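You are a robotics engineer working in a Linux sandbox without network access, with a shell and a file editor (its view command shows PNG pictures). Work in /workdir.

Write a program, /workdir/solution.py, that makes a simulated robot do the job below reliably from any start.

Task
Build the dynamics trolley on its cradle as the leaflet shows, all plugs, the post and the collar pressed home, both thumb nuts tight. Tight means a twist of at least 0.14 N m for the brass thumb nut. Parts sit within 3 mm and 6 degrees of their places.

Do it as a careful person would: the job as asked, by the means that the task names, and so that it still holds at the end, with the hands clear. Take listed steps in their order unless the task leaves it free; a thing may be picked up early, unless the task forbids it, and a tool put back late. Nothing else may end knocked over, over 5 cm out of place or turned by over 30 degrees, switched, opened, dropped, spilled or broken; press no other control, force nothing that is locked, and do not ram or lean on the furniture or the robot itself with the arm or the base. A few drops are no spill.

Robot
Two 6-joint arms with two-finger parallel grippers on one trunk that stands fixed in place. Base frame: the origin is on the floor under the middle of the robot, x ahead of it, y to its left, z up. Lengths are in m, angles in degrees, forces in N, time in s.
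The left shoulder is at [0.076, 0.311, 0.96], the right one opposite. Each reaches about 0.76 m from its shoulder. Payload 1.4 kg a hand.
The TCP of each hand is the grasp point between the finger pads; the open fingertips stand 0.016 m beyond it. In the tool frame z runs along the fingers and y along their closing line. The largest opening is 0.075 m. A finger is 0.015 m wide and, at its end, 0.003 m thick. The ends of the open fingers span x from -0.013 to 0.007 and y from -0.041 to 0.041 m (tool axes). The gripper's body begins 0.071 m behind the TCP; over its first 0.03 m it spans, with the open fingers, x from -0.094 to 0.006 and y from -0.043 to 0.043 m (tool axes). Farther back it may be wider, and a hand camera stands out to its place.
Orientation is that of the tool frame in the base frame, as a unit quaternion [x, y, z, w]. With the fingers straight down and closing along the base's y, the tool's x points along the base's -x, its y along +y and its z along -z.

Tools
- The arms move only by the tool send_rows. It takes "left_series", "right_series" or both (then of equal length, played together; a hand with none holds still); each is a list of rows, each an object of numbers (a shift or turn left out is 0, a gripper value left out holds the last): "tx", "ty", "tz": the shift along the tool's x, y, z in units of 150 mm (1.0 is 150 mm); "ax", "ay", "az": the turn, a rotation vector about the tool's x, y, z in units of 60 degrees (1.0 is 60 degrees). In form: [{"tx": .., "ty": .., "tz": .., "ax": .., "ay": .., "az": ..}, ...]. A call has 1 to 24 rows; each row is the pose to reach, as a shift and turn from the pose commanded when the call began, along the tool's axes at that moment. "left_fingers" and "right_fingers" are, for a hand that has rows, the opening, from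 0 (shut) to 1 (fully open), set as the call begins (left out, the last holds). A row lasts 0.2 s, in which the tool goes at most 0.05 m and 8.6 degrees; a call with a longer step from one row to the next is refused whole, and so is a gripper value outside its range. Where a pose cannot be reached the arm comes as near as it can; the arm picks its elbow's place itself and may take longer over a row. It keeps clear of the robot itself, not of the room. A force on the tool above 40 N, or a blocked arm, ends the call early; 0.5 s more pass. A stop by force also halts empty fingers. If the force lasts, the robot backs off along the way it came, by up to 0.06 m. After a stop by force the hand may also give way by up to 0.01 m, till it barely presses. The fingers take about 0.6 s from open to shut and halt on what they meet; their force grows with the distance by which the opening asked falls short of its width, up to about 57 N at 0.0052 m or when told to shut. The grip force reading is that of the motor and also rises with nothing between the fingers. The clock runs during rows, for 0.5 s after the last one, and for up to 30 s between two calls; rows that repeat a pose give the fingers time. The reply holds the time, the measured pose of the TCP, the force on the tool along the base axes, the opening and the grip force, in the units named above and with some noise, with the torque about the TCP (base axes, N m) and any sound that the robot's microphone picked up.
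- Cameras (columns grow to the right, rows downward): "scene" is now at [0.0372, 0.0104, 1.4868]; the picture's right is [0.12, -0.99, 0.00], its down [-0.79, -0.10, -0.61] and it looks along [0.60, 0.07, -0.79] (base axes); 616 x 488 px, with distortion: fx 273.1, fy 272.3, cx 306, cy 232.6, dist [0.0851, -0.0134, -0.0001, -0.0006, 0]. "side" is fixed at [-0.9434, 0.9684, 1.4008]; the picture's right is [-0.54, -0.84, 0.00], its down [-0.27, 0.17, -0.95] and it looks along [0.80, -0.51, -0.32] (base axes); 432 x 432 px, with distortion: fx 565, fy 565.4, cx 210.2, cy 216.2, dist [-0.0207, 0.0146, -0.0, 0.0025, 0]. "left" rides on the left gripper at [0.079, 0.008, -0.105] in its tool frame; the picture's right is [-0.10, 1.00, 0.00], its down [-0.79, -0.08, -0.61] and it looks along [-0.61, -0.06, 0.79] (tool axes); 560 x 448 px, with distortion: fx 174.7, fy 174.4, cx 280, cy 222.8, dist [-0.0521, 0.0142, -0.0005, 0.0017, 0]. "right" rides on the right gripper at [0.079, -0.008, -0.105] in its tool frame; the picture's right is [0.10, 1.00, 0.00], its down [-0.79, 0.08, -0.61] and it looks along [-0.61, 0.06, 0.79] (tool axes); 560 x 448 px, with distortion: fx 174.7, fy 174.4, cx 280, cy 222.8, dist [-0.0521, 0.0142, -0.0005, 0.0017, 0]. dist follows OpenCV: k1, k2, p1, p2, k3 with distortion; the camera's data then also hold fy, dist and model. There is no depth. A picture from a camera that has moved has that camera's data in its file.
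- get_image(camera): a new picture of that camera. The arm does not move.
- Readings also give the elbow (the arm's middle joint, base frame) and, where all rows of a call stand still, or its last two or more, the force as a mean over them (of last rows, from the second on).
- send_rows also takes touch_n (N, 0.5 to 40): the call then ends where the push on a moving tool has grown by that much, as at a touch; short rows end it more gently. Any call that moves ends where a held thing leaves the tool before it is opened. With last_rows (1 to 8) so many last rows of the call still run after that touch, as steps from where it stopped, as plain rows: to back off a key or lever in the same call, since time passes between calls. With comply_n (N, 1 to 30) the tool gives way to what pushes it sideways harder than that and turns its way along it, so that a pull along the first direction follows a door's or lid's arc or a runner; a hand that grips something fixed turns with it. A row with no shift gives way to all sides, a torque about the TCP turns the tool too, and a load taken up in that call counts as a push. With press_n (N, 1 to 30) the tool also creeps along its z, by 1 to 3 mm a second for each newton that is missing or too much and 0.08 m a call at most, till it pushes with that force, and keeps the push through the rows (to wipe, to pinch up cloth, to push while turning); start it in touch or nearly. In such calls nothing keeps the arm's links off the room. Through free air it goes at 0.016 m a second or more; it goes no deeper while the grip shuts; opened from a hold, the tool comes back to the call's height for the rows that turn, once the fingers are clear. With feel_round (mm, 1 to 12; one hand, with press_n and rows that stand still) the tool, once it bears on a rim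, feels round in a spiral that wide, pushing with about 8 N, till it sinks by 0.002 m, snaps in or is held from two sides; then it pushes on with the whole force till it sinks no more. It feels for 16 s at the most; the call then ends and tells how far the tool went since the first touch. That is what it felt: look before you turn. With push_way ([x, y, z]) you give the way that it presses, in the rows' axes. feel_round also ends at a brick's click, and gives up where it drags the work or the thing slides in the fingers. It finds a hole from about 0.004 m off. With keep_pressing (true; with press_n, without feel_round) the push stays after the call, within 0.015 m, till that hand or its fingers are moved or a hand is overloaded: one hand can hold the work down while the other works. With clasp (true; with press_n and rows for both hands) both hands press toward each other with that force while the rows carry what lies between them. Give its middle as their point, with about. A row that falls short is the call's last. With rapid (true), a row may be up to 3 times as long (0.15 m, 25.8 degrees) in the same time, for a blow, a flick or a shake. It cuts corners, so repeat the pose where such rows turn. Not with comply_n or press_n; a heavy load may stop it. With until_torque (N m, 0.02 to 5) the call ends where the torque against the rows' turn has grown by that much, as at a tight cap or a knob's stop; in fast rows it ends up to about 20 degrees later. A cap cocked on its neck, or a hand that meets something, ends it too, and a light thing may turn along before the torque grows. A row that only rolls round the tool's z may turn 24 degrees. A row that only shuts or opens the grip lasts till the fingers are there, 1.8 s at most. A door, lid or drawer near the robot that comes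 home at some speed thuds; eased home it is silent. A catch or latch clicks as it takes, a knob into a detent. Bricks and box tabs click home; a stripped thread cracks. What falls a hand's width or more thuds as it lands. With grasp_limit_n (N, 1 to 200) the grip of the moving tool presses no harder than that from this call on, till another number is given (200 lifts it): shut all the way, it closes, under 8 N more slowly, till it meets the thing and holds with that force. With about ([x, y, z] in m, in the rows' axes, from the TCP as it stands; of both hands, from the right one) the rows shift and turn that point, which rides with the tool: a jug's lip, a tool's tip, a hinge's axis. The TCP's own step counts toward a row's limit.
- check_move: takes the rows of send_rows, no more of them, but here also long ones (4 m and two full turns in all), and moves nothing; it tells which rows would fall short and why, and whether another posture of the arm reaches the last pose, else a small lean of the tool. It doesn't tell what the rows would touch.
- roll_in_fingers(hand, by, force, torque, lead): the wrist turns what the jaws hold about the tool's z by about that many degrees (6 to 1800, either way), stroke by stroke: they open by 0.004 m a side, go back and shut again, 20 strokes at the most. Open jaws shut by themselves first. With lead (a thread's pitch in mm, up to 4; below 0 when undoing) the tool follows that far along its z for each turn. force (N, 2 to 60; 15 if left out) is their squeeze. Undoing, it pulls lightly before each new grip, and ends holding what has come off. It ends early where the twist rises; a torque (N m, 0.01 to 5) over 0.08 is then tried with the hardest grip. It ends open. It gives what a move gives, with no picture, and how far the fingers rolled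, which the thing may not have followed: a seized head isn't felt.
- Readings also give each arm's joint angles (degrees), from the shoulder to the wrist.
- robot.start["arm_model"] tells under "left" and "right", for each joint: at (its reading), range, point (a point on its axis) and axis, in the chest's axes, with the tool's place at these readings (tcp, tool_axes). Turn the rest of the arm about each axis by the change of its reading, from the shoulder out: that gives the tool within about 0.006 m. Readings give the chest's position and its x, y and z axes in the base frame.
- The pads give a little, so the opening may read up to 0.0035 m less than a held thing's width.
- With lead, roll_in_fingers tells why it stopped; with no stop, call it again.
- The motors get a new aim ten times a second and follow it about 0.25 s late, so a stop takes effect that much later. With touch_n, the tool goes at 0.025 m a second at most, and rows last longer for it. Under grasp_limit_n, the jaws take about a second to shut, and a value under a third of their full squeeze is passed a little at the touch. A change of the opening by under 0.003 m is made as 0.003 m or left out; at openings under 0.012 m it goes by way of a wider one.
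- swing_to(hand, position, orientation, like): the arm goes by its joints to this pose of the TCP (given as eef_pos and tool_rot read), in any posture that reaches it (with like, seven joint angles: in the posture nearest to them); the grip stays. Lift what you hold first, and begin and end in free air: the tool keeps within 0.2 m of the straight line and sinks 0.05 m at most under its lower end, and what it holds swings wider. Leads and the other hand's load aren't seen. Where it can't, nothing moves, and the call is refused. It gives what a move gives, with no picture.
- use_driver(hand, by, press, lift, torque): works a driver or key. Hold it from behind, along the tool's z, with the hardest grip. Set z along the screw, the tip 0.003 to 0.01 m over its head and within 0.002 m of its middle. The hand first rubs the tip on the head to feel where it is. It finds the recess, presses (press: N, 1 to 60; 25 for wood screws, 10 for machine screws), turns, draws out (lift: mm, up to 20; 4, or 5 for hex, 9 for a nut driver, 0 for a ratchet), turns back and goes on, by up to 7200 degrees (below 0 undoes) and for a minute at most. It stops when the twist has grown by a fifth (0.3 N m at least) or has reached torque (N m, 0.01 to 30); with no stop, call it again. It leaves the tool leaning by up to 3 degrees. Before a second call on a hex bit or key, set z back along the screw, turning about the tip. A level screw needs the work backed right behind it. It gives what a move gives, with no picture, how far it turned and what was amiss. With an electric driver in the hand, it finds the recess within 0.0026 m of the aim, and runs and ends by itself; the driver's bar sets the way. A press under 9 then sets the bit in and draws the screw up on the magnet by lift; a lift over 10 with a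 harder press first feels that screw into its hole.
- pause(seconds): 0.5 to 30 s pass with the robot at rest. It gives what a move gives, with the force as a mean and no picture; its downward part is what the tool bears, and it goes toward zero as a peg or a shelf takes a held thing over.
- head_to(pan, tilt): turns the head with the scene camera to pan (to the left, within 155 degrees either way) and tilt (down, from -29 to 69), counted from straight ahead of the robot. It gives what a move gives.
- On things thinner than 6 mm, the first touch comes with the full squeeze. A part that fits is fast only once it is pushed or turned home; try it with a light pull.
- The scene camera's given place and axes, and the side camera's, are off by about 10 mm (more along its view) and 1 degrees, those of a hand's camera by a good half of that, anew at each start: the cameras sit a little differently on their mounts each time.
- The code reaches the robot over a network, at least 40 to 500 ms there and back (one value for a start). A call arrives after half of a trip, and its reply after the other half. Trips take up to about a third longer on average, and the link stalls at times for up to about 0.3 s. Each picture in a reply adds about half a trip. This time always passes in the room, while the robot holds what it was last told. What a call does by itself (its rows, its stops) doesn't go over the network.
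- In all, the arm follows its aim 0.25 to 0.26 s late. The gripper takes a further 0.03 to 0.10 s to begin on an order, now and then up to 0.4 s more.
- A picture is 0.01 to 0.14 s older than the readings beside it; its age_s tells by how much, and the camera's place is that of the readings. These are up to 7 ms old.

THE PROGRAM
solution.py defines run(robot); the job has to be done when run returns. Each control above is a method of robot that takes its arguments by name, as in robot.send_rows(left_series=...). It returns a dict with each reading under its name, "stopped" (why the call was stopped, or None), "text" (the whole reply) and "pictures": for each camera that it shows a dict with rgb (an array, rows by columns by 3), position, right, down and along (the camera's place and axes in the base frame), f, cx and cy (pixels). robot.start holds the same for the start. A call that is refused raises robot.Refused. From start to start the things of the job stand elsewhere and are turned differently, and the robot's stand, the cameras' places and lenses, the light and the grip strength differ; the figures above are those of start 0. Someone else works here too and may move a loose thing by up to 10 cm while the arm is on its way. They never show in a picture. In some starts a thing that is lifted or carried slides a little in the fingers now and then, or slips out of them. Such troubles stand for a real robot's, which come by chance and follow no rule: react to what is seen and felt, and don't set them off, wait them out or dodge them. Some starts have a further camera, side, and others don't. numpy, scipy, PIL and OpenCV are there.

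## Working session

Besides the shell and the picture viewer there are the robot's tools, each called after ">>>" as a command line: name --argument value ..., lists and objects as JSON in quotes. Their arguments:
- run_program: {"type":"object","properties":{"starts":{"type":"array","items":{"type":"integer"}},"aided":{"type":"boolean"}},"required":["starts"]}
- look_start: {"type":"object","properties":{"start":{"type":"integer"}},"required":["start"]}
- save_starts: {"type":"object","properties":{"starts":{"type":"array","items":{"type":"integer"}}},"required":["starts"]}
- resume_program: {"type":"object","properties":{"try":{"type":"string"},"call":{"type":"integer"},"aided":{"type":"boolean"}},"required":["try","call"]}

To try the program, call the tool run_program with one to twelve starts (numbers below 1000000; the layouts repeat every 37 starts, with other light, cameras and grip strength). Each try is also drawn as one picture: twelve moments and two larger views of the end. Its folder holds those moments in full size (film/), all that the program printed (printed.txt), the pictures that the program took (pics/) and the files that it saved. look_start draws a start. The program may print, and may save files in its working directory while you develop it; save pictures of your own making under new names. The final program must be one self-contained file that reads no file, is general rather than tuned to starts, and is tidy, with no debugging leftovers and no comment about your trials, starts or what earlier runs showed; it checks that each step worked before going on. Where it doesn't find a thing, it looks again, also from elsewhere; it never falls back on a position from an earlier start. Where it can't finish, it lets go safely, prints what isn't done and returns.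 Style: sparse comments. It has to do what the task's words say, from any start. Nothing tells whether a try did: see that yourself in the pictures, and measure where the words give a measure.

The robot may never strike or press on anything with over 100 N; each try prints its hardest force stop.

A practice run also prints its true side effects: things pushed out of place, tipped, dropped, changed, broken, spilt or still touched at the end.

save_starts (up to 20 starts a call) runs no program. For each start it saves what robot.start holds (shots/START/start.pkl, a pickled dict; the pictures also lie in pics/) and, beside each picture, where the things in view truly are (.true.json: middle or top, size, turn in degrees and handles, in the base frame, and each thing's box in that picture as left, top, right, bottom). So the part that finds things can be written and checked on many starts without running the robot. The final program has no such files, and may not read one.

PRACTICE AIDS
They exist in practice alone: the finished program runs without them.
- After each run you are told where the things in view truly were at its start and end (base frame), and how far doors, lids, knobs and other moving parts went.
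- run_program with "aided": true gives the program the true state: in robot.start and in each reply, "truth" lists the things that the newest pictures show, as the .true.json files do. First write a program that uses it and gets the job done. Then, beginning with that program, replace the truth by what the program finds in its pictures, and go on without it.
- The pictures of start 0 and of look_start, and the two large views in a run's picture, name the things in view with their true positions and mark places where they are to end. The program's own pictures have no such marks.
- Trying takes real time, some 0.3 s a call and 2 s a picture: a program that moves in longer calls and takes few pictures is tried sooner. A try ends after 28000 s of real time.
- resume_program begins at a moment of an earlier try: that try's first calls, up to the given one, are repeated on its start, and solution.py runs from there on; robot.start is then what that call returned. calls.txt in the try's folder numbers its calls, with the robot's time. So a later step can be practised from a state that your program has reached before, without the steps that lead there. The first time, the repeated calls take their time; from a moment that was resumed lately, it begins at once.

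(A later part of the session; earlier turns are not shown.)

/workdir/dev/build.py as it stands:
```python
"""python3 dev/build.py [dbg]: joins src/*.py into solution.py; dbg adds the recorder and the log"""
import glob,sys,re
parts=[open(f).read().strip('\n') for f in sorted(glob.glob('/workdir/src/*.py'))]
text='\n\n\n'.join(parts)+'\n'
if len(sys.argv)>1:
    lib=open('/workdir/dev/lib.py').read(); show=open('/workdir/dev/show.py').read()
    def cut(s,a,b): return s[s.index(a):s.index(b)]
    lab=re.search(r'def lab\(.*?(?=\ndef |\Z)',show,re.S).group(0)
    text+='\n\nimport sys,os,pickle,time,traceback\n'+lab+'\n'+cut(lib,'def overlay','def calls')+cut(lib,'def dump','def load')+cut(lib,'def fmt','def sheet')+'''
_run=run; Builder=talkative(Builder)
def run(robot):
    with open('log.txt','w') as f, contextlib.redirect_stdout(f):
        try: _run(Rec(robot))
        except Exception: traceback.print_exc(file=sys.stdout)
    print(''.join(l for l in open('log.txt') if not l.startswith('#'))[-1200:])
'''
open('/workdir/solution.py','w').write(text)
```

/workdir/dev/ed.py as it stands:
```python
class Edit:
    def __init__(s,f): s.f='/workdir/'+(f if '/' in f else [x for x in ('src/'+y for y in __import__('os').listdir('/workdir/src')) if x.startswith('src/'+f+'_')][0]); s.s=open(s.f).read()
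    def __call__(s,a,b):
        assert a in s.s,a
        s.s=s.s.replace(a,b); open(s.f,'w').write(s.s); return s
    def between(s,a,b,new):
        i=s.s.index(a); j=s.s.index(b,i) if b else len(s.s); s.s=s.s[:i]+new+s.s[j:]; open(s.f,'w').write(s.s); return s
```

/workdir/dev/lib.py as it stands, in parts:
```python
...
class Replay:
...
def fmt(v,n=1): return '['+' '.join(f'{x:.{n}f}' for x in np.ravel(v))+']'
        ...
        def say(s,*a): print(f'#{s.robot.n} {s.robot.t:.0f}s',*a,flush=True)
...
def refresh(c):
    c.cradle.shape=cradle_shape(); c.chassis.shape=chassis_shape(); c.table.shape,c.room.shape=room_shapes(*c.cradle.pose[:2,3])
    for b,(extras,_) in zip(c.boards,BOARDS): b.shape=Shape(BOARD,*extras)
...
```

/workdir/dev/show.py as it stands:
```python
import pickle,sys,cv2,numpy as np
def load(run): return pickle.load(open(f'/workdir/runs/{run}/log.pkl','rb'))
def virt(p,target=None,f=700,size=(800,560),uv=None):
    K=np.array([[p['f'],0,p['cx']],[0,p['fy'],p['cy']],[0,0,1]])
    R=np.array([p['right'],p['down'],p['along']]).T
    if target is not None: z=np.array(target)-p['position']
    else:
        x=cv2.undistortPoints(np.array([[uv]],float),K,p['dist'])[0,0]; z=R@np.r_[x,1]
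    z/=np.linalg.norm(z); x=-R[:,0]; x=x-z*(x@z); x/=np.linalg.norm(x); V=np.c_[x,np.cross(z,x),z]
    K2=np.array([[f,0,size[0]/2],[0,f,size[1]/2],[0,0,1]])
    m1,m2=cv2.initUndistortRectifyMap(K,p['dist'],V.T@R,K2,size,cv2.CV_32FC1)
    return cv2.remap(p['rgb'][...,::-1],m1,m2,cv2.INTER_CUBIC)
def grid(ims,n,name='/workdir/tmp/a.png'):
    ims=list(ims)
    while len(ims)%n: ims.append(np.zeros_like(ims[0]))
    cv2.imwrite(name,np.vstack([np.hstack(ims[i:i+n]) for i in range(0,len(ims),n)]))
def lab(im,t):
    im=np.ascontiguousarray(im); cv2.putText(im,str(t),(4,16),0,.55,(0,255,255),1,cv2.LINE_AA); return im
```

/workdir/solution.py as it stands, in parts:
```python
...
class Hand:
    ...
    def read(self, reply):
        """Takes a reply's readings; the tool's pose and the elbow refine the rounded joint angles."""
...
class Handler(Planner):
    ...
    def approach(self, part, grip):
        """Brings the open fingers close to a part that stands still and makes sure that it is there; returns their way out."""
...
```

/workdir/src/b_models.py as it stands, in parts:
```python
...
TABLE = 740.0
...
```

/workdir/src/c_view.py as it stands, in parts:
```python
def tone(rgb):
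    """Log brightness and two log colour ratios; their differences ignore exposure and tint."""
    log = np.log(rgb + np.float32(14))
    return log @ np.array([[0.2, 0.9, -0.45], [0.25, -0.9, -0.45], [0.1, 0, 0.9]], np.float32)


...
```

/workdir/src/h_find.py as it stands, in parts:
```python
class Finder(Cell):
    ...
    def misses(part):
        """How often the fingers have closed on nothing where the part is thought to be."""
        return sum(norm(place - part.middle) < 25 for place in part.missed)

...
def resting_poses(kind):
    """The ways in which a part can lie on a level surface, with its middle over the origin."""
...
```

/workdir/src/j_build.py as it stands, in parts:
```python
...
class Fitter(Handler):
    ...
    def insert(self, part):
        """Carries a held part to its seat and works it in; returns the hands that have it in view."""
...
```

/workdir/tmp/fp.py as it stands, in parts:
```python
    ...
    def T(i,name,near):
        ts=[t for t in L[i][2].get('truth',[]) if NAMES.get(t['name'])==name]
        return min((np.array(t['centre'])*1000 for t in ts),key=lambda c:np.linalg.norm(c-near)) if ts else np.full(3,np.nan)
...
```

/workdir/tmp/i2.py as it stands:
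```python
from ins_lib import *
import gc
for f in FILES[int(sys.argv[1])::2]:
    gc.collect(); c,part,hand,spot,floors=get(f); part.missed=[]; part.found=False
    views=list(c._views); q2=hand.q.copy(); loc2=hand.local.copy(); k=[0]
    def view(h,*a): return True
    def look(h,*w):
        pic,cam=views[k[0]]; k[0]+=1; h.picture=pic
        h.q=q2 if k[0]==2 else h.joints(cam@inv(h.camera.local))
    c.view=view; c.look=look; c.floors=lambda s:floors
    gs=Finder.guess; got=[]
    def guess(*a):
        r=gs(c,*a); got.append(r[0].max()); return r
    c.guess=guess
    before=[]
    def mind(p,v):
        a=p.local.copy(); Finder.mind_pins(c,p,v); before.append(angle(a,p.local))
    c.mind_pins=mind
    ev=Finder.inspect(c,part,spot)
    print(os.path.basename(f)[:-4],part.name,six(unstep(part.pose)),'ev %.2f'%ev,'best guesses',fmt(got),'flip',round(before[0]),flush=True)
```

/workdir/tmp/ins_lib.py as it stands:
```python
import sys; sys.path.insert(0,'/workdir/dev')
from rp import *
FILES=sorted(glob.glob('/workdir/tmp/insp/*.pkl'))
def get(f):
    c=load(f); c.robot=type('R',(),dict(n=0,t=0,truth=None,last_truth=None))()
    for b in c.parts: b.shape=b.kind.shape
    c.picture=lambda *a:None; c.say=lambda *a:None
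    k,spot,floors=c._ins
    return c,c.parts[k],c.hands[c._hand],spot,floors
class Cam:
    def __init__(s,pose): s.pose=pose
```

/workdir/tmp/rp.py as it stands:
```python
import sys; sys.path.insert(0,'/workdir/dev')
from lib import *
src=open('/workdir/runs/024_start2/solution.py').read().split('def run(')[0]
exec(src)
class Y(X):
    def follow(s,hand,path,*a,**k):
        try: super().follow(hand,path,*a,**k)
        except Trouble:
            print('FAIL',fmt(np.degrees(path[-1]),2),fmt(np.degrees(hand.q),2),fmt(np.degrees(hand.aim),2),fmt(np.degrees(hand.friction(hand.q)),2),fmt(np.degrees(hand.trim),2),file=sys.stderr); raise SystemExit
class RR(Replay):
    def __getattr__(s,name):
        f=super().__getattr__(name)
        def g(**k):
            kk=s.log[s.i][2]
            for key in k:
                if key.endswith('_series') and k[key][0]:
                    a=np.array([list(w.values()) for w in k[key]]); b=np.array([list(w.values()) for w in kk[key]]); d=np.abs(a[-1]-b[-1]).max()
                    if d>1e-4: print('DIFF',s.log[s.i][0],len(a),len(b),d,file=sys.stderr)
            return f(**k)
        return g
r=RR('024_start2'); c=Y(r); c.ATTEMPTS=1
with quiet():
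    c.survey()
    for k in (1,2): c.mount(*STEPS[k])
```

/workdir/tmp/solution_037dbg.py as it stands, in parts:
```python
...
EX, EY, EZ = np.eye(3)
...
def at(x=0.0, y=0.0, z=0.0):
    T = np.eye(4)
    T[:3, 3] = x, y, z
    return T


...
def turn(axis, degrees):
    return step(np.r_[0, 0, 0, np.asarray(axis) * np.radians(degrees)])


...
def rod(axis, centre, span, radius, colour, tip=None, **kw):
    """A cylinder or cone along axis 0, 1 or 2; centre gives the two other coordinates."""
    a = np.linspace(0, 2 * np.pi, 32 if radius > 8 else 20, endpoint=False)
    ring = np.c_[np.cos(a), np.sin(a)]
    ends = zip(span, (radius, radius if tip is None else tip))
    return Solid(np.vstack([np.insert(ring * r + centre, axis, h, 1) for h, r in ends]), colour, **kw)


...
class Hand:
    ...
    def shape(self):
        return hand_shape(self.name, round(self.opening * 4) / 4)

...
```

View /workdir/tmp/a.png

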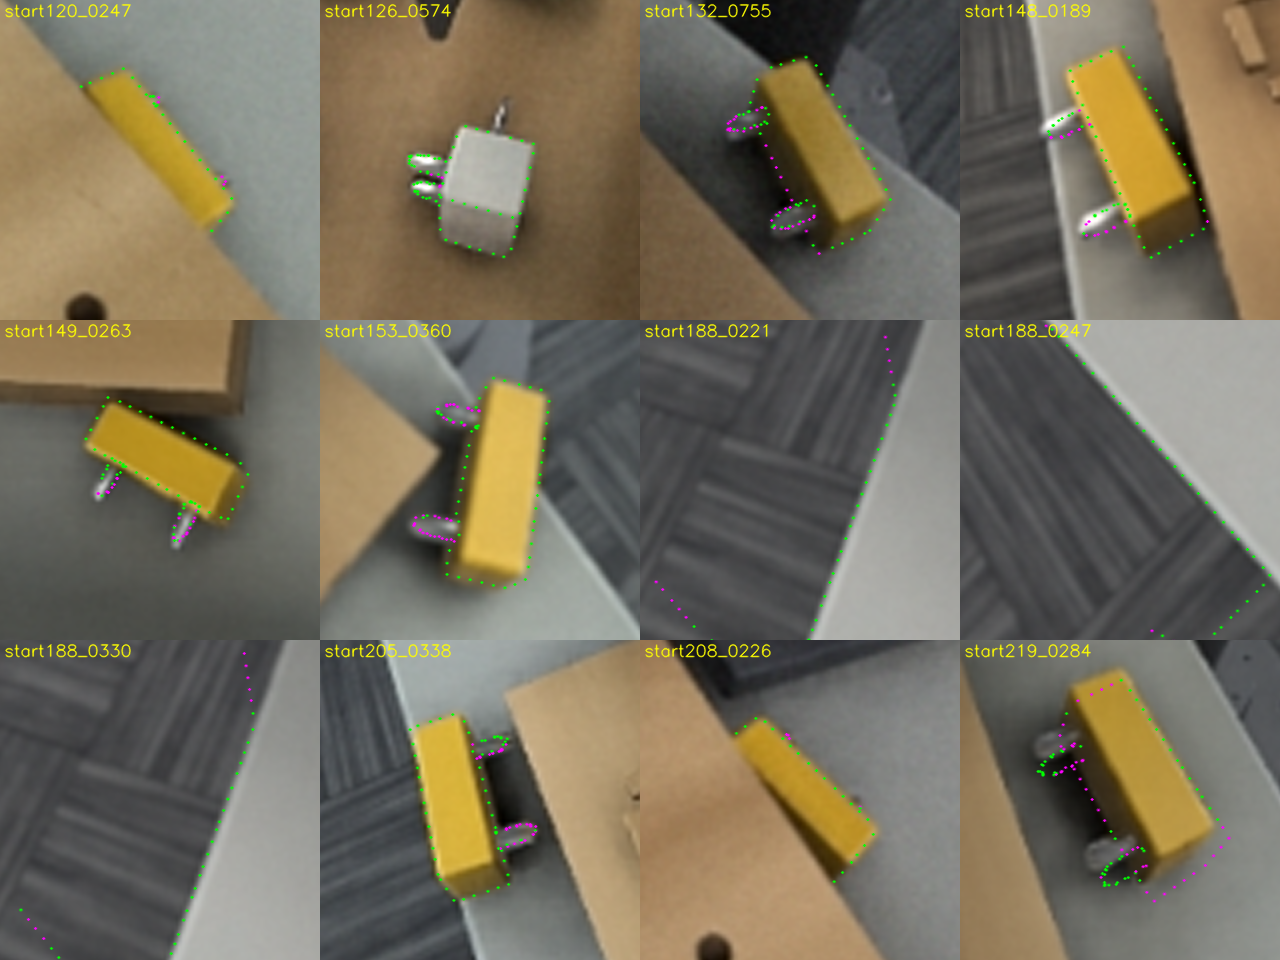

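```bash
cd /workdir; sed -n 60,217p src/a_geom.py; grep -n "\.shape\b" src/*.py | grep -v "kind.shape\|self.table.shape\|room.shape" | cut -c1-170 | grep -i "shape =\|shape,\s*.* =" 
```

```text
def blend(A, B, share):
    return A @ step(unstep(inv(A) @ B) * share)


def angle(A, B):
    return np.degrees(np.linalg.norm(rotvec(A[:3, :3].T @ B[:3, :3])))


def norm(v):
    return np.linalg.norm(v, axis=-1)


def unit(v):
    return v / np.maximum(norm(v)[..., None], 1e-12)


def bell(x):
    return np.exp(-0.5 * x * x)


def skew(v):
    return np.array([[0, -v[2], v[1]], [v[2], 0, -v[0]], [-v[1], v[0], 0]])


def twist_map(T):
    """Maps a small step in the frame T to a twist about the world's origin."""
    R = T[:3, :3]
    return np.block([[R, skew(T[:3, 3]) @ R], [np.zeros((3, 3)), R]])


class Solid:
    """A convex piece of one colour. Colour None hides what lies behind it.

    A shiny piece mirrors its surroundings; shade tells by how much light and shadow may change its tone."""

    def __init__(self, corners, colour, drawn=True, hard=True, shiny=False, shade=0.0):
        self.corners = np.array(corners, float)
        self.colour, self.shiny, self.shade = colour, shiny, shade
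        self.drawn = drawn and colour is not None
        self.hard = hard
        self.hull = ConvexHull(self.corners)
        eq = self.hull.equations
        self.planes = eq[np.unique(eq.round(5) + 0.0, axis=0, return_index=True)[1]]

    def edges(self):
        """Corner pairs with the normals of the two faces that meet there."""
        hull = self.hull
        for a, (simplex, others) in enumerate(zip(hull.simplices, hull.neighbors)):
            for k, b in enumerate(others):
                n, m = hull.equations[a, :3], hull.equations[b, :3]
                if a < b and n @ m < 0.9999:
                    yield simplex[k - 1], simplex[k - 2], n, m


def box(x, y, z, colour, **kw):
    """Each extent is a pair of bounds or a half width."""
    spans = [(-s, s) if np.isscalar(s) else s for s in (x, y, z)]
    return Solid(list(itertools.product(*spans)), colour, **kw)


def rod(axis, centre, span, radius, colour, tip=None, **kw):
    """A cylinder or cone along axis 0, 1 or 2; centre gives the two other coordinates."""
    a = np.linspace(0, 2 * np.pi, 32 if radius > 8 else 20, endpoint=False)
    ring = np.c_[np.cos(a), np.sin(a)]
    ends = zip(span, (radius, radius if tip is None else tip))
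    return Solid(np.vstack([np.insert(ring * r + centre, axis, h, 1) for h, r in ends]), colour, **kw)


def hole(x, y, z, radius, colour):
    return rod(2, (x, y), (z - 0.1, z + 0.05), radius, colour, hard=False)


class Shape:
    def __init__(self, *solids):
        self.solids = solids
        self.corners = np.vstack([s.corners for s in solids])
        self.low = np.array([s.corners.min(0) for s in solids])
        self.high = np.array([s.corners.max(0) for s in solids])
        self.centres = (self.low + self.high) / 2
        self.radii = norm(self.high - self.low) / 2
        self.centre = (self.low.min(0) + self.high.max(0)) / 2
        self.radius = norm(self.corners - self.centre).max()
        self.colours = np.array([s.colour or (-1, -1, -1) for s in solids], float)
        self.finish = np.array([(s.shiny, s.shade) for s in solids])
        rows, first = [], 0
        for k, s in enumerate(solids):
            for i, j, n, m in s.edges() if s.drawn else ():
                length = norm(s.corners[j] - s.corners[i])
                count = int(length / 0.9) + 1
                t = (np.arange(count) + 0.5) / count
                rows.append(np.c_[t, np.tile(np.r_[first + i, first + j, k, length / count, n, m], (count, 1))])
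            first += len(s.corners)
        rows = np.vstack(rows) if rows else np.zeros((0, 11))
        self.share, self.ends, self.owner = rows[:, :1], rows[:, 1:3].astype(int), rows[:, 3].astype(int)
        self.length, self.faces = rows[:, 4], rows[:, 5:].reshape(-1, 2, 3)
        a, b = self.corners[self.ends.T]
        self.points, self.tangents = a + (b - a) * self.share, unit(b - a)
        self._skins = {}

    def skin(self, spacing):
        """Points on the surface, for clearance checks."""
        if spacing not in self._skins:
            hard = [s for s in self.solids if s.hard]
            points = [s.corners for s in hard]
            for tri in np.vstack([s.corners[s.hull.simplices] for s in hard]):
                n = int(norm(tri - np.roll(tri, 1, 0)).max() / spacing) + 1
                points.append(np.array([(i, j, n - i - j) for i in range(n + 1) for j in range(n + 1 - i)]) / n @ tri)
            points = np.vstack(points)
            self._skins[spacing] = points[np.unique(np.round(points / spacing) + 0.0, axis=0, return_index=True)[1]]
        return self._skins[spacing]

    def distance(self, points, limit):
        """Lower bounds of the points' distances to the shape, at most limit; negative inside."""
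        out = np.full(points.shape[:-1], float(limit))
        near = ((points > self.low.min(0) - limit) & (points < self.high.max(0) + limit)).all(-1)
        if near.any():
            points, best = points[near], out[near]
            for k in np.flatnonzero((self.low - limit < points.max(0)).all(1) & (self.high + limit > points.min(0)).all(1)):
                solid = self.solids[k]
                gap = np.maximum(self.low[k] - points, points - self.high[k])
                close = np.flatnonzero(np.maximum(np.maximum(gap[:, 0], gap[:, 1]), gap[:, 2]) < best)
                if solid.hard and len(close):
                    inner = (solid.planes[:, :3] @ points[close].T + solid.planes[:, 3:]).max(0)
                    inner = np.where(inner > 0, np.maximum(inner, norm(np.maximum(gap[close], 0))), inner)
                    best[close] = np.minimum(best[close], inner)
            out[near] = best
        return out


def cast(origin, rays, bodies):
    """For each ray the first hit among (shape, pose) pairs: body, solid and colour, as lit from above."""
    depth = np.full(len(rays), np.inf)
    body, solid = np.full((2, len(rays)), -1)
    colour = np.full((len(rays), 3), -1.0)
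    for b, (shape, T) in enumerate(bodies):
        o = (origin - T[:3, 3]) @ T[:3, :3]
        c = shape.centre - o
        chosen = np.arange(len(rays))
        if c @ c > shape.radius ** 2:
            chosen = np.flatnonzero(rays @ (T[:3, :3] @ c) > np.sqrt(c @ c - shape.radius ** 2))
            if not len(chosen):
                continue
        d = rays[chosen] @ T[:3, :3]
        c = shape.centres - o
        reach = (c * c).sum(1) - shape.radii ** 2
        near = c @ d.T > np.where(reach > 0, np.sqrt(np.abs(reach)), -np.inf)[:, None]
        for k in np.flatnonzero(near.any(1)):
            planes = shape.solids[k].planes
            rate = planes[:, :3] @ d[near[k]].T
            t = -(planes[:, :3] @ o + planes[:, 3])[:, None] / np.where(rate == 0, 1e-12, rate)
            entries = np.where(rate < 0, t, -np.inf)
            enter = entries.max(0)
            i = chosen[near[k]]
            hit = (enter > 0) & (enter < np.where(rate < 0, np.inf, t).min(0)) & (enter < depth[i])
            i, light = i[hit], 0.79 + 0.28 * (planes[entries[:, hit].argmax(0), :3] @ T[2, :3])
            depth[i], body[i], solid[i], colour[i] = enter[hit], b, k, shape.colours[k] * light[:, None]
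    return body, solid, colour
src/b_models.py:98:        self.shape, self.bulk = Shape(*solids), Shape(*solids, *spared)
src/e_belief.py:138:        self.belief, self.name, self.shape, self.parent, self.local = belief, name, shape, parent, local.copy()
src/h_find.py:261:        shape, turns = part.shape, [np.eye(4), turn(EX, 180)]
```

```bash
cd /workdir; cat > tmp/e63.py <<'EOF'
import sys; sys.path.insert(0,'/workdir/dev')
from ed import Edit
e=Edit('a')
e('''    A shiny piece mirrors its surroundings; shade tells by how much light and shadow may change its tone."""

    def __init__(self, corners, colour, drawn=True, hard=True, shiny=False, shade=0.0):
        self.corners = np.array(corners, float)
        self.colour, self.shiny, self.shade = colour, shiny, shade
''','''    A shiny piece mirrors its surroundings; shade tells by how much light and shadow may change its tone,
    and glint how much brighter it is when its z axis lies level."""

    def __init__(self, corners, colour, drawn=True, hard=True, shiny=False, shade=0.0, glint=0.0):
        self.corners = np.array(corners, float)
        self.colour, self.shiny, self.shade, self.glint = colour, shiny, shade, glint
''')
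e('''            depth[i], body[i]''','''            light *= 1 + shape.solids[k].glint * (1 - T[2, 2] ** 2)
            depth[i], body[i]''')
Edit('b')('''    return [rod(2, p, span, 2, (124, 123, 121), tip, shade=0.085) for p in places for span, tip in (((-7, 0), 2), ((-7, -10), 0.7))]''',
'''    return [rod(2, place, span, 2, (124, 123, 121), tip, shade=0.12, glint=0.75)
            for place in places for span, tip in (((-7, 0), 2), ((-7, -10), 0.7))]''')
EOF
python3 tmp/e63.py; cd tmp; sed -i "s/,'low w'.*$/)/" i3.py
cat >> ins_lib.py <<'EOF'
_get=get
def get(f):
    r=_get(f); refresh(r[0]); r[0].knob.shape=r[0].knob.kind.shape; return r
EOF
export OMP_NUM_THREADS=1 OPENBLAS_NUM_THREADS=1; python3 i2.py 0 > i1a.txt 2>&1 & python3 i2.py 1 > i1b.txt 2>&1; wait; sort i1a.txt i1b.txt | awk '{ if ($0 ~ /ev -?0\.[012]/) n++; else print } END {print n, "low"}';  python3 i3.py 219_0284 205_0338 148_0189 149_0263 117_0165 117_0263 151_0164 155_0246 132_0755 203_0199 155_0169 153_0360 2>&1 | cut -c1-100
```

```text
033_start117_0165 keeper [551.8 220.1 749.3][13.7 -116.5 -123.9] ev 1.14 best guesses [5.0 7.2] flip 0
033_start117_0263 keeper [405.4 506.6 747.7][28.9 -109.7 -109.4] ev 1.10 best guesses [6.9 6.3] flip 0
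033_start120_0247 keeper [434.3 165.7 748.2][5.5 123.8 125.5] ev 0.92 best guesses [6.0 4.2] flip 0
033_start126_0488 keeper [414.4 133.9 748.1][89.8 -3.5 -3.6] ev 1.17 best guesses [7.8 4.8] flip 0
033_start126_0574 tow eye [589.3 -368.3 777.5][-68.0 68.8 -69.5] ev 1.16 best guesses [5.4 6.8] flip 180
033_start126_0709 tow eye [427.4 742.7 748.2][26.9 26.8 -87.5] ev 0.54 best guesses [1.9 2.5] flip 180
033_start126_0715 tow eye [631.2 42.9 748.0][-58.6 1.5 -166.8] ev 0.81 best guesses [1.8 1.4] flip 0
033_start126_0779 tow eye [607.5 27.5 806.5][83.4 -28.4 28.5] ev 0.36 best guesses [3.1 1.0] flip 0
033_start126_0784 tow eye [644.1 -149.0 761.3][119.0 16.1 10.8] ev 0.46 best guesses [1.2 2.1] flip 180
033_start126_0800 tow eye [645.3 -143.0 761.4][119.3 13.0 8.8] ev 0.45 best guesses [1.2 2.0] flip 180
033_start126_0805 tow eye [444.7 -705.0 748.4][22.0 -31.7 62.8] ev 0.38 best guesses [-1.2 1.5] flip 0
033_start126_0811 tow eye [660.2 40.6 752.4][58.8 2.8 15.5] ev 0.39 best guesses [2.4 2.2] flip 180
033_start126_0844 tow eye [596.4 -130.0 806.6][-52.5 94.6 -90.4] ev 0.32 best guesses [2.5 1.1] flip 180
033_start126_0850 tow eye [654.5 39.4 757.8][-93.6 42.9 -84.9] ev 0.39 best guesses [2.1 2.1] flip 90
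033_start126_0883 tow eye [648.6 -168.6 752.4][-60.5 -7.1 8.8] ev 0.46 best guesses [1.2 2.0] flip 180
033_start132_0755 keeper [379.9 200.5 745.4][54.3 -86.5 -89.0] ev 0.95 best guesses [5.2 5.5] flip 0
033_start132_1973 collar [509.5 -455.9 761.4][-0.3 -0.1 36.1] ev 1.15 best guesses [5.8 5.4] flip 0
033_start141_0218 keeper [471.5 272.2 749.5][87.6 24.5 22.2] ev 1.14 best guesses [8.2 6.2] flip 0
033_start144_0301 keeper [581.2 122.7 748.0][88.8 24.9 27.7] ev 1.01 best guesses [6.6 4.6] flip 0
036_start148_0133 ballast [509.0 508.9 776.3][29.2 -111.9 -109.8] ev 0.92 best guesses [4.0 4.6] flip 0
036_start148_0189 keeper [314.7 452.3 749.0][64.0 75.5 77.6] ev 1.18 best guesses [7.1 6.5] flip 0
036_start148_0283 keeper [381.5 303.9 749.5][90.3 7.3 4.6] ev 1.27 best guesses [8.5 7.2] flip 0
036_start149_0263 keeper [244.6 180.5 749.2][75.8 54.3 55.2] ev 1.22 best guesses [6.6 7.1] flip 0
036_start149_0534 nut [307.8 -315.7 762.6][0.5 0.7 36.6] ev 1.06 best guesses [4.1 4.7] flip 0
036_start151_0164 keeper [291.2 379.0 748.6][-0.7 1.2 89.7] ev 0.72 best guesses [4.7 3.8] flip 0
036_start151_0272 keeper [408.4 571.8 748.5][6.5 -125.2 -123.4] ev 1.14 best guesses [7.6 6.8] flip 0
036_start153_0360 keeper [316.4 336.9 747.9][34.7 -98.0 -104.1] ev 0.90 best guesses [4.8 5.0] flip 0
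036_start155_0169 keeper [250.7 232.0 748.2][51.3 95.7 92.1] ev 1.21 best guesses [6.8 7.4] flip 0
036_start155_0246 keeper [348.3 223.2 748.8][11.3 -113.9 -122.4] ev 0.97 best guesses [4.1 6.9] flip 0
037_start188_0213 ballast [509.1 404.2 761.0][-1.4 -1.2 -92.3] ev 0.69 best guesses [5.2 3.1] flip 0
037_start188_0217 ballast [509.5 404.4 760.3][-0.6 1.3 87.8] ev 0.70 best guesses [5.3 3.2] flip 0
037_start197_0207 keeper [327.4 235.0 749.1][88.5 23.7 22.0] ev 1.26 best guesses [8.4 7.4] flip 0
037_start203_0199 keeper [350.0 159.9 749.1][3.3 -124.8 -125.8] ev 1.15 best guesses [5.7 7.3] flip 0
037_start205_0338 keeper [318.6 482.8 747.5][62.0 -70.1 -74.4] ev 0.95 best guesses [4.8 5.7] flip 0
037_start208_0226 keeper [346.2 249.2 748.2][-89.2 -12.4 12.1] ev 1.09 best guesses [4.7 4.3] flip 180
037_start216_0368 buffer [565.3 -283.4 770.3][14.4 17.2 -82.5] ev 0.99 best guesses [6.2 5.0] flip 0
037_start219_0284 keeper [343.1 353.5 746.6][70.0 -66.4 -65.3] ev 1.05 best guesses [5.1 6.3] flip 0
23 low
033_start117_0165 ev 1.14 z.z 1.00 x.x 1.00 edge [254.6 905.7 779.4]
033_start117_0263 ev 1.10 z.z 1.00 x.x 1.00 edge [108.9 1191.3 777.7]
033_start132_0755 ev 0.95 z.z 1.00 x.x 1.00 edge [26.1 986.1 775.4]
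036_start148_0189 ev 1.18 z.z 1.00 x.x 1.00 edge [17.2 1084.4 779.0]
036_start149_0263 ev 1.22 z.z 1.00 x.x 1.00 edge [48.9 964.4 779.3]
036_start151_0164 ev 0.72 z.z -0.04 x.x -1.00 edge [44.5 1009.8 780.6]
036_start153_0360 ev 0.90 z.z 1.00 x.x 1.00 edge [19.8 1169.6 778.0]
036_start155_0169 ev 1.21 z.z 1.00 x.x 1.00 edge [54.5 913.9 778.1]
036_start155_0246 ev 0.97 z.z 1.00 x.x 1.00 edge [148.8 906.2 779.0]
037_start203_0199 ev 1.15 z.z 1.00 x.x 1.00 edge [103.7 945.5 779.1]
037_start205_0338 ev 0.95 z.z 1.00 x.x 1.00 edge [16.5 1164.3 777.7]
037_start219_0284 ev 1.05 z.z 1.00 x.x 1.00 edge [43.9 984.9 776.6]
```

View /workdir/tmp/a.png

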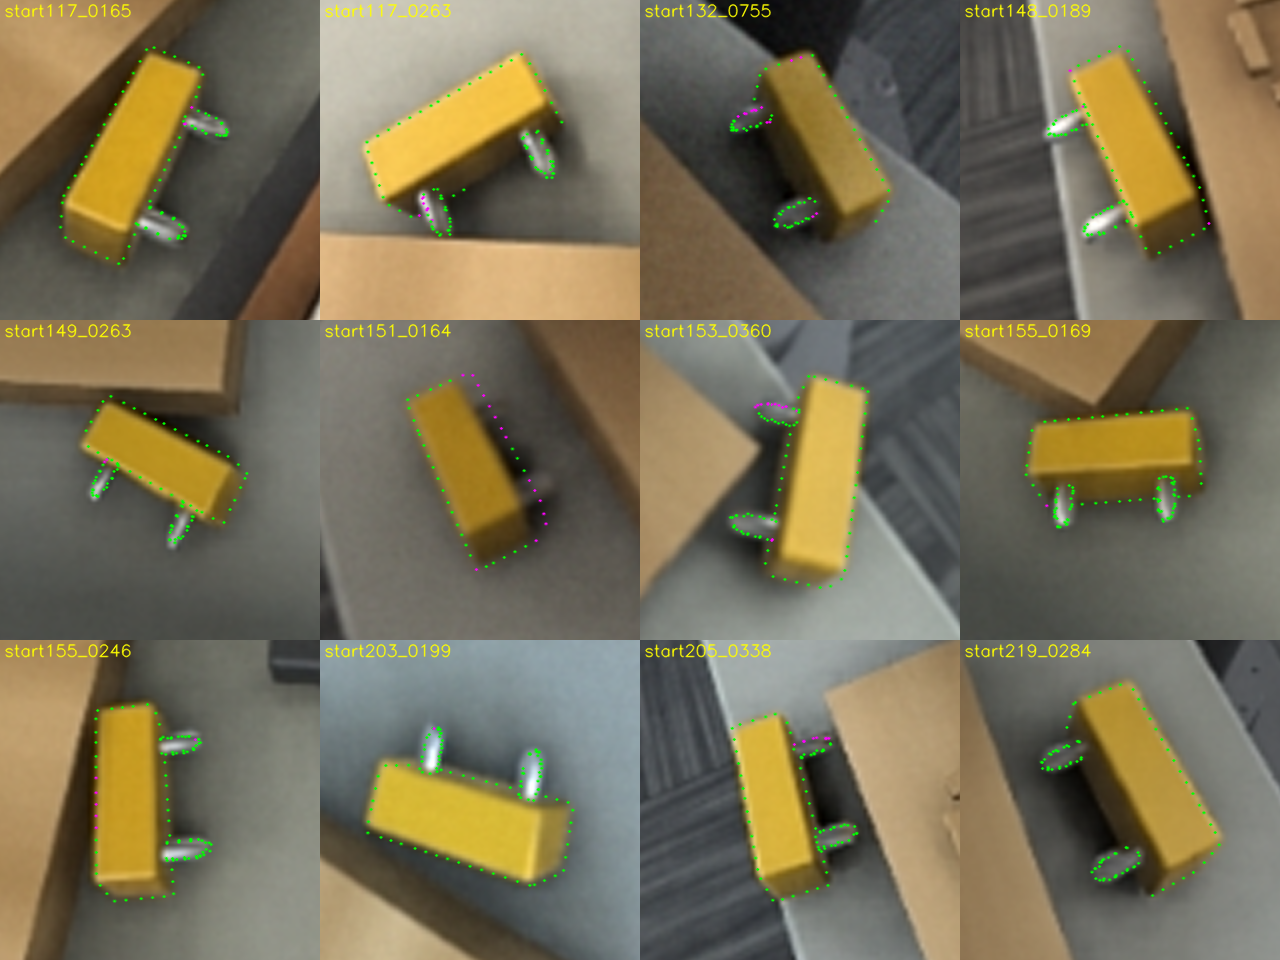

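```bash
cd /workdir; cat > tmp/e64.py <<'EOF'
import sys; sys.path.insert(0,'/workdir/dev')
from ed import Edit
Edit('b')('''        self.same = np.array(''','''        self.plug = pressed and not self.round
        self.same = np.array(''')
Edit('l')("if attempt and part.kind.pressed and not part.kind.round:","if attempt and part.kind.plug:")
Edit('h')('''        poses = [at(*floor) @ turn(EZ, yaw) @ rest for floor in floors for rest in resting_poses(kind)
''','''        poses = [at(*floor) @ turn(EZ, yaw) @ rest for floor in floors for rest in resting_poses(kind)
                 if not (kind.plug and rest[2, 2] > 0.97 and floor[2] < TABLE + 5)
''')
EOF
python3 tmp/e64.py; cd tmp; OMP_NUM_THREADS=1 python3 i3.py 151_0164 126_0715 126_0709 126_0784 120_0247 208_0226 188_0213 216_0368 2>&1 | cut -c1-100; grep -n "TROUBLE\|TRUTH" ../runs/033_start126/log.txt | cut -c1-150 | sed -n 1,14p
```

```text
033_start120_0247 ev 0.90 z.z 1.00 x.x -1.00 edge [85.6 896.7 778.1]
033_start126_0709 ev 0.54 z.z 0.83 x.x -0.01 edge [80.7 1529.3 786.2]
033_start126_0715 ev 0.81 z.z 0.78 x.x -0.78 edge [293.6 825.2 775.6]
033_start126_0784 ev 0.46 z.z -0.11 x.x -0.57 edge [287.9 627.6 789.2]
036_start151_0164 ev 0.72 z.z 1.00 x.x 1.00 edge [49.3 1014.2 776.8]
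037_start188_0213 ev 0.69 z.z 1.00 x.x -0.04 edge [260.3 1035.0 801.0]
037_start208_0226 ev 1.09 z.z 1.00 x.x 1.00 edge [150.0 882.9 778.2]
037_start216_0368 ev 0.99 z.z 1.00 x.x 1.00 edge [269.4 338.6 800.6]
4:#16 34s   TRUTH brass mass [-9 -4 0] [0.517, -0.291, 0.776] 180.0 0
5:#16 34s   TRUTH red mass [-12 -5 -1] [0.516, -0.451, 0.777] 180.0 0
6:#16 34s   TRUTH timing card [-10 -6 -1] [0.652, -0.372, 0.789] -90.0 0
7:#16 34s   TRUTH axle keeper [-11 -58 -15] [0.412, 0.131, 0.749] -5.0 90
8:#16 34s   TRUTH brass thumb nut [-9 -2 -0] [0.442, -0.285, 0.769] 180.0 0
9:#16 34s   TRUTH mass post [-13 -2 -1] [0.441, -0.455, 0.778] 180.0 0
10:#16 34s   TRUTH grip collar [-12 -2 -0] [0.441, -0.405, 0.769] 180.0 0
11:#16 34s   TRUTH card clip [-9 -5 -0] [0.587, -0.286, 0.773] -90.0 0
12:#16 34s   TRUTH red buffer [-12 -6 -0] [0.586, -0.446, 0.766] -90.0 0
112:#288 440s TROUBLE Trouble the keeper cannot be set in with this grip insert294<bring54<fit119
201:#563 813s TROUBLE Trouble the right arm stopped: stopped in row 5 (right hand): the held thing left the tool; the commanded pose is now the measur
238:#678 981s TROUBLE Trouble the tow eye has come out of its seat press_home489<insert302<bring54<fit119
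242:#682 991s TROUBLE Trouble the left arm stopped: stopped in row 22 (left hand): the held thing left the tool; the commanded pose is now the measure
245:#691 1006s   TRUTH wheel set [56 353 -751] [0.645, 0.393, 0.035] -5.0 159
```

View /workdir/tmp/a.png

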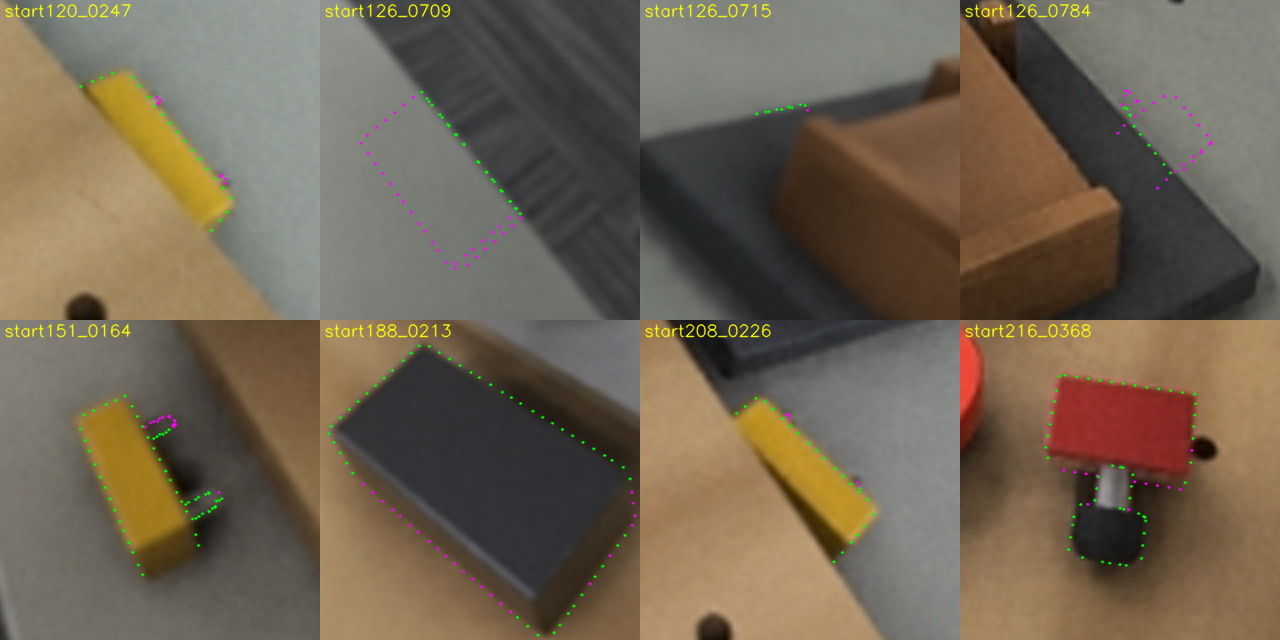

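```bash
cd /workdir; cat > tmp/e65.py <<'EOF'
import sys; sys.path.insert(0,'/workdir/dev')
from ed import Edit
e=Edit('h')
e('(score + 0.03 * total[0] - 0.15 * self.misses(part))','(0.5 * score + 0.06 * total[0] - 0.15 * self.misses(part))')
e('max(part.kind.shows, 0.1) + 0.31','max(part.kind.shows, 0.1) + 0.35')
e=Edit('dev/lib.py')
e("s.say('inspect',part.name,fmt(spot),r,","s.say('inspect',part.name,fmt(spot),f'{r:.2f}',")
EOF
python3 tmp/e65.py; cd tmp; export OMP_NUM_THREADS=1 OPENBLAS_NUM_THREADS=1; python3 i2.py 0 > i1a.txt 2>&1 & python3 i2.py 1 > i1b.txt 2>&1; wait; sort i1a.txt i1b.txt | sed 's/\[.*\] ev/ev/' | awk '{ if ($0 ~ /ev -?0\.[012]/) n++; else print } END {print n, "low"}' | cut -c1-50 | paste - - ; cat all.py; sed -n '/def inspect/,/def mind_pins/p' ../src/h_find.py
```

```text
033_start117_0165 keeper ev 1.12 best guesses [5.0	033_start117_0263 keeper ev 1.14 best guesses [6.9
033_start120_0247 keeper ev 0.88 best guesses [6.0	033_start126_0488 keeper ev 1.14 best guesses [7.8
033_start126_0574 tow eye ev 1.13 best guesses [5.	033_start126_0709 tow eye ev 0.45 best guesses [1.
033_start126_0715 tow eye ev 0.52 best guesses [1.	033_start126_0779 tow eye ev 0.33 best guesses [3.
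033_start126_0784 tow eye ev 0.37 best guesses [1.	033_start126_0800 tow eye ev 0.36 best guesses [1.
033_start126_0811 tow eye ev 0.38 best guesses [2.	033_start126_0850 tow eye ev 0.37 best guesses [2.
033_start126_0883 tow eye ev 0.37 best guesses [1.	033_start132_0755 keeper ev 0.96 best guesses [5.2
033_start132_1973 collar ev 1.08 best guesses [5.8	033_start141_0218 keeper ev 1.21 best guesses [8.2
033_start144_0301 keeper ev 1.01 best guesses [6.6	036_start148_0133 ballast ev 0.85 best guesses [4.
036_start148_0189 keeper ev 1.20 best guesses [7.1	036_start148_0283 keeper ev 1.34 best guesses [8.5
036_start149_0263 keeper ev 1.22 best guesses [6.6	036_start149_0534 nut ev 0.92 best guesses [4.1 4.
036_start151_0164 keeper ev 0.69 best guesses [4.5	036_start151_0272 keeper ev 1.22 best guesses [7.6
036_start153_0360 keeper ev 0.86 best guesses [4.7	036_start155_0169 keeper ev 1.24 best guesses [6.8
036_start155_0246 keeper ev 0.95 best guesses [4.1	037_start188_0213 ballast ev 0.72 best guesses [5.
037_start188_0217 ballast ev 0.73 best guesses [5.	037_start197_0207 keeper ev 1.34 best guesses [8.4
037_start203_0199 keeper ev 1.16 best guesses [5.7	037_start205_0338 keeper ev 0.92 best guesses [4.7
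037_start208_0226 keeper ev 0.88 best guesses [3.9	037_start216_0368 buffer ev 1.00 best guesses [6.2
037_start219_0284 keeper ev 1.02 best guesses [5.1	25 low
import sys; sys.path.insert(0,'/workdir/dev')
from mock import *
for s in map(int,sys.argv[2:]):
    c=mock(world(s,int(sys.argv[1]),Builder)); out=[]; t=time.time(); pl=c.plan
    def plan(part,*a):
        r=pl(part,*a); c.d=desc(c,part,part.carrier.pose@part.place,r[1]); return r
    c.plan=plan
    for b in c.boards: b.place=inv(c.cradle.pose)@b.pose
    for k in range(17):
        c.seen=''; p=assign(c,k); name=p.name; p.turned=0
        try:
            c.current=p; p.kind.thin and c.lean(p); e=c.bring(p,0)
            if p.kind.pressed: p.local=at(z=3)@p.place; c.poke(p,0)
            seat_it(p); [c.travel(x,x.home) for x in e[1:]]; out.append(f'{name[:4]}:{c.d} {c.seen}')
            if name=='nut':
                h,g=c.strokes(p,p.carrier.pose@c.nut_place(p,np.inf)); out[-1]+=f' {h.name[0]}{len(g)}@{np.degrees(np.arccos(-g[0,2,2])):.0f}'
                c.approach(p,Grip(h,g[0],25)); c.slide(h,p.pose@g[0]); c.follow(h,c.arc(h,p,g,15)); c.let_go(h); p.local=c.nut_place(p,np.inf)
        except Trouble as e:
            out.append(f'{name[:4]}:{c.d} !!{e}@'+'<'.join(f.name+str(f.lineno) for f in traceback.extract_tb(e.__traceback__)[2:4]))
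            seat_it(p)
            for h in c.hands: h.held=None; h.q=h.home
    c.put_back(0); c.park()
    print(s,c.cradle.pose[:2,3].round(-1).astype(int),' | '.join(out),round(time.time()-t),flush=True)
    def inspect(self, part, spot):
        """Looks at a spot from two sides and puts the part there as it fits best; returns the evidence that it is there."""
        hand, floors, kind = self.nearest_hands(spot)[0], self.floors(spot), part.kind
        poses = [at(*floor) @ turn(EZ, yaw) @ rest for floor in floors for rest in resting_poses(kind)
                 if not (kind.plug and rest[2, 2] > 0.97 and floor[2] < TABLE + 5)
                 for yaw in range(0, 10 if kind.round and abs(rest[2, 2]) > 0.9 else 360, 10)]
        total, views = 0, []
        for choice in range(2):
            self.lose(part)
            if not self.view(hand, apply(poses[0], kind.shape.centre) if choice else floors.mean(0) + 10 * EZ, 170, choice):
                return 0
            self.look(hand, *self.on_table())
            views.append((hand.picture, hand.camera.pose))
            scores, poses = self.guess(hand.picture, hand.camera, part, poses, 5 if choice else 22, 1.0 if choice else 1.6)
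            order = np.argsort(-(total + scores))[:50]
            total, poses = (total + scores)[order], [poses[k] for k in order]
        part.put(self.table, inv(self.table.pose) @ poses[0], spread((2, 2, 0.8), (1.5, 1.5, 5)))
        score = self.belief.see(hand.picture, hand.camera, self.bodies(), [part]).get(part, 0)
        self.mind_pins(part, views)
        margin = np.r_[part.middle - self.table.shape.low[0], self.table.shape.high[0] - part.middle][[0, 1, 3, 4]].min()
        return (0.5 * score + 0.06 * total[0] - 0.15 * self.misses(part)) * (margin > 2)

    @staticmethod
    def misses(part):
        """How often the fingers have closed on nothing where the part is thought to be."""
        return sum(norm(place - part.middle) < 25 for place in part.missed)

    def mind_pins(self, part, views):
```

```bash
cd /workdir; cat > tmp/e66.py <<'EOF'
import sys; sys.path.insert(0,'/workdir/dev')
from ed import Edit
e=Edit('h')
e('0.15 * self.misses(part))','0.2 * self.was_missed(part))')
e('''    def misses(part):
        """How often the fingers have closed on nothing where the part is thought to be."""
        return sum(''','''    def was_missed(part):
        """Whether the fingers have closed on nothing where the part is thought to be."""
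        return any(''')
e('self.misses(part))','self.was_missed(part))')
EOF
python3 tmp/e66.py; grep -n "misses\|was_missed" src/*.py; cd tmp; export OMP_NUM_THREADS=1 OPENBLAS_NUM_THREADS=1; (timeout 550 python3 all.py 0 20 13 9 > m1.txt 2>&1 & timeout 550 python3 all.py 0 2 29 27 > m2.txt 2>&1; wait); cat m1.txt m2.txt
```

```text
src/h_find.py:251:        return (0.5 * score + 0.06 * total[0] - 0.2 * self.was_missed(part)) * (margin > 2)
src/h_find.py:254:    def was_missed(part):
src/h_find.py:317:        if part.found and not (part.parent is self.table and self.was_missed(part)):
20 [540  50] whee:5L35 126mm102d | whee:0L0 267mm93d(4s) | ball:30Lx30 185mm59d | keep:40Lx40 151mm72d | keep:60Lx30 183mm49d | tow :40RyLy40 112mm75d | buff:20Rx20 213mm78d | deck:30Lx30 151mm92d | nut:40R40 131mm95d l10@30 | nut:30R30 123mm93d r9@50 | post:40R40 124mm74d | bras:40R40 98mm97d | bras:40R40 113mm82d | red :40R40 115mm62d | clip:60Rx60 127mm63d | coll:40R40 126mm99d | card:15RyLy40 156mm96d face1.00 70
13 [ 490 -100] whee:5L50 151mm110d | whee:0L15 183mm98d | ball:40Lx40 181mm80d | keep:30Ry30 151mm99d | keep:20Ry20 120mm108d | tow :20Rx20 128mm70d | buff:0Ry0 182mm69d | deck:30Lx30 183mm107d | nut:0R0 127mm50d r11@20 | nut:0R0 127mm78d r11@0 | post:10R10 124mm75d | bras:10R10 113mm92d | bras:10R10 113mm99d | red :10R10 151mm84d | clip:20Rx20 127mm79d | coll:10R10 126mm106d | card:20Ry20 129mm83d face0.98 49
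9 [590   0] whee:42L42 151mm68d | whee:10L25 132mm83d | ball:40Lx40 153mm53d | keep:60Lx60 126mm67d | keep:50RxLx30 184mm58d | tow :20RxLxRx60 133mm64d | buff:30Rx30 213mm78d | deck:40Lx40 176mm64d | nut:50R50 127mm95d l8@50 | nut:30R30 189mm73d r8@50 | post:40R40 127mm96d | bras:40R40 136mm83d | bras:40R40 113mm84d | red :40R40 126mm102d | clip:60Rx60 127mm66d | coll:40R40 126mm100d | card:30RyLy70 156mm92d face1.00 45
2 [590  50] whee:10L50 119mm100d | whee:5L10 184mm65d(4s) | ball:40Lx40 153mm57d | keep:50Lx50 151mm70d | keep:30Lx30 184mm61d | tow :10RxLxRxLx30 176mm64d | buff:30Rx30 171mm52d | deck:50Lx50 190mm74d | nut:30L30 131mm50d l8@40 | nut:40R40 127mm63d r7@50 | post:50R50 127mm94d | bras:50L50 136mm68d | bras:50R50 113mm80d | red :50R50 136mm83d | clip:50RxLx60 152mm64d | coll:50R50 126mm97d | card:30RyLy70 157mm94d face1.00 66
29 [540 -50] whee:10L50 114mm105d | whee:10L20 183mm101d | ball:40Lx40 153mm51d | keep:40Ry40 126mm95d | keep:30Lx60 145mm81d | tow :40Rx40 128mm67d | buff:20Rx20 171mm56d | deck:40Lx40 176mm62d | nut:30R30 131mm91d l9@50 | nut:20R20 149mm68d r10@30 | post:30R30 131mm78d | bras:30R30 136mm88d | bras:30R30 113mm89d | red :30R30 126mm108d | clip:40Rx40 127mm72d | coll:30R30 126mm88d | card:30Ry30 129mm77d face0.96 44
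27 [440 -50] whee:0L30 151mm112d | whee:0L0 177mm97d | ball:20Lx20 224mm58d | keep:40Ly40 119mm107d | keep:0Ly0 216mm97d | tow :20Ry20 127mm114d | buff:0Ry0 213mm48d | deck:20Ly20 222mm126d | nut:0R0 127mm106d r11@10 | nut:0R0 149mm74d r11@0 | post:10R10 127mm86d | bras:0R0 136mm111d | bras:10R10 126mm100d | red :10R10 115mm96d | clip:20Rx20 127mm78d | coll:0R0 143mm103d | card:20Ry20 127mm87d face0.85 42
```

```bash
cd /workdir; cp -r src tmp/src_039; python3 dev/build.py dbg; cp solution.py tmp/solution_039dbg.py; wc solution.py; python3 -c "
import ast;ast.parse(open('solution.py').read())"
df -h /workdir | tail -1
```

```text
  2822  17247 148568 solution.py
/dev/vda        252G   33G   50G  40% /
```

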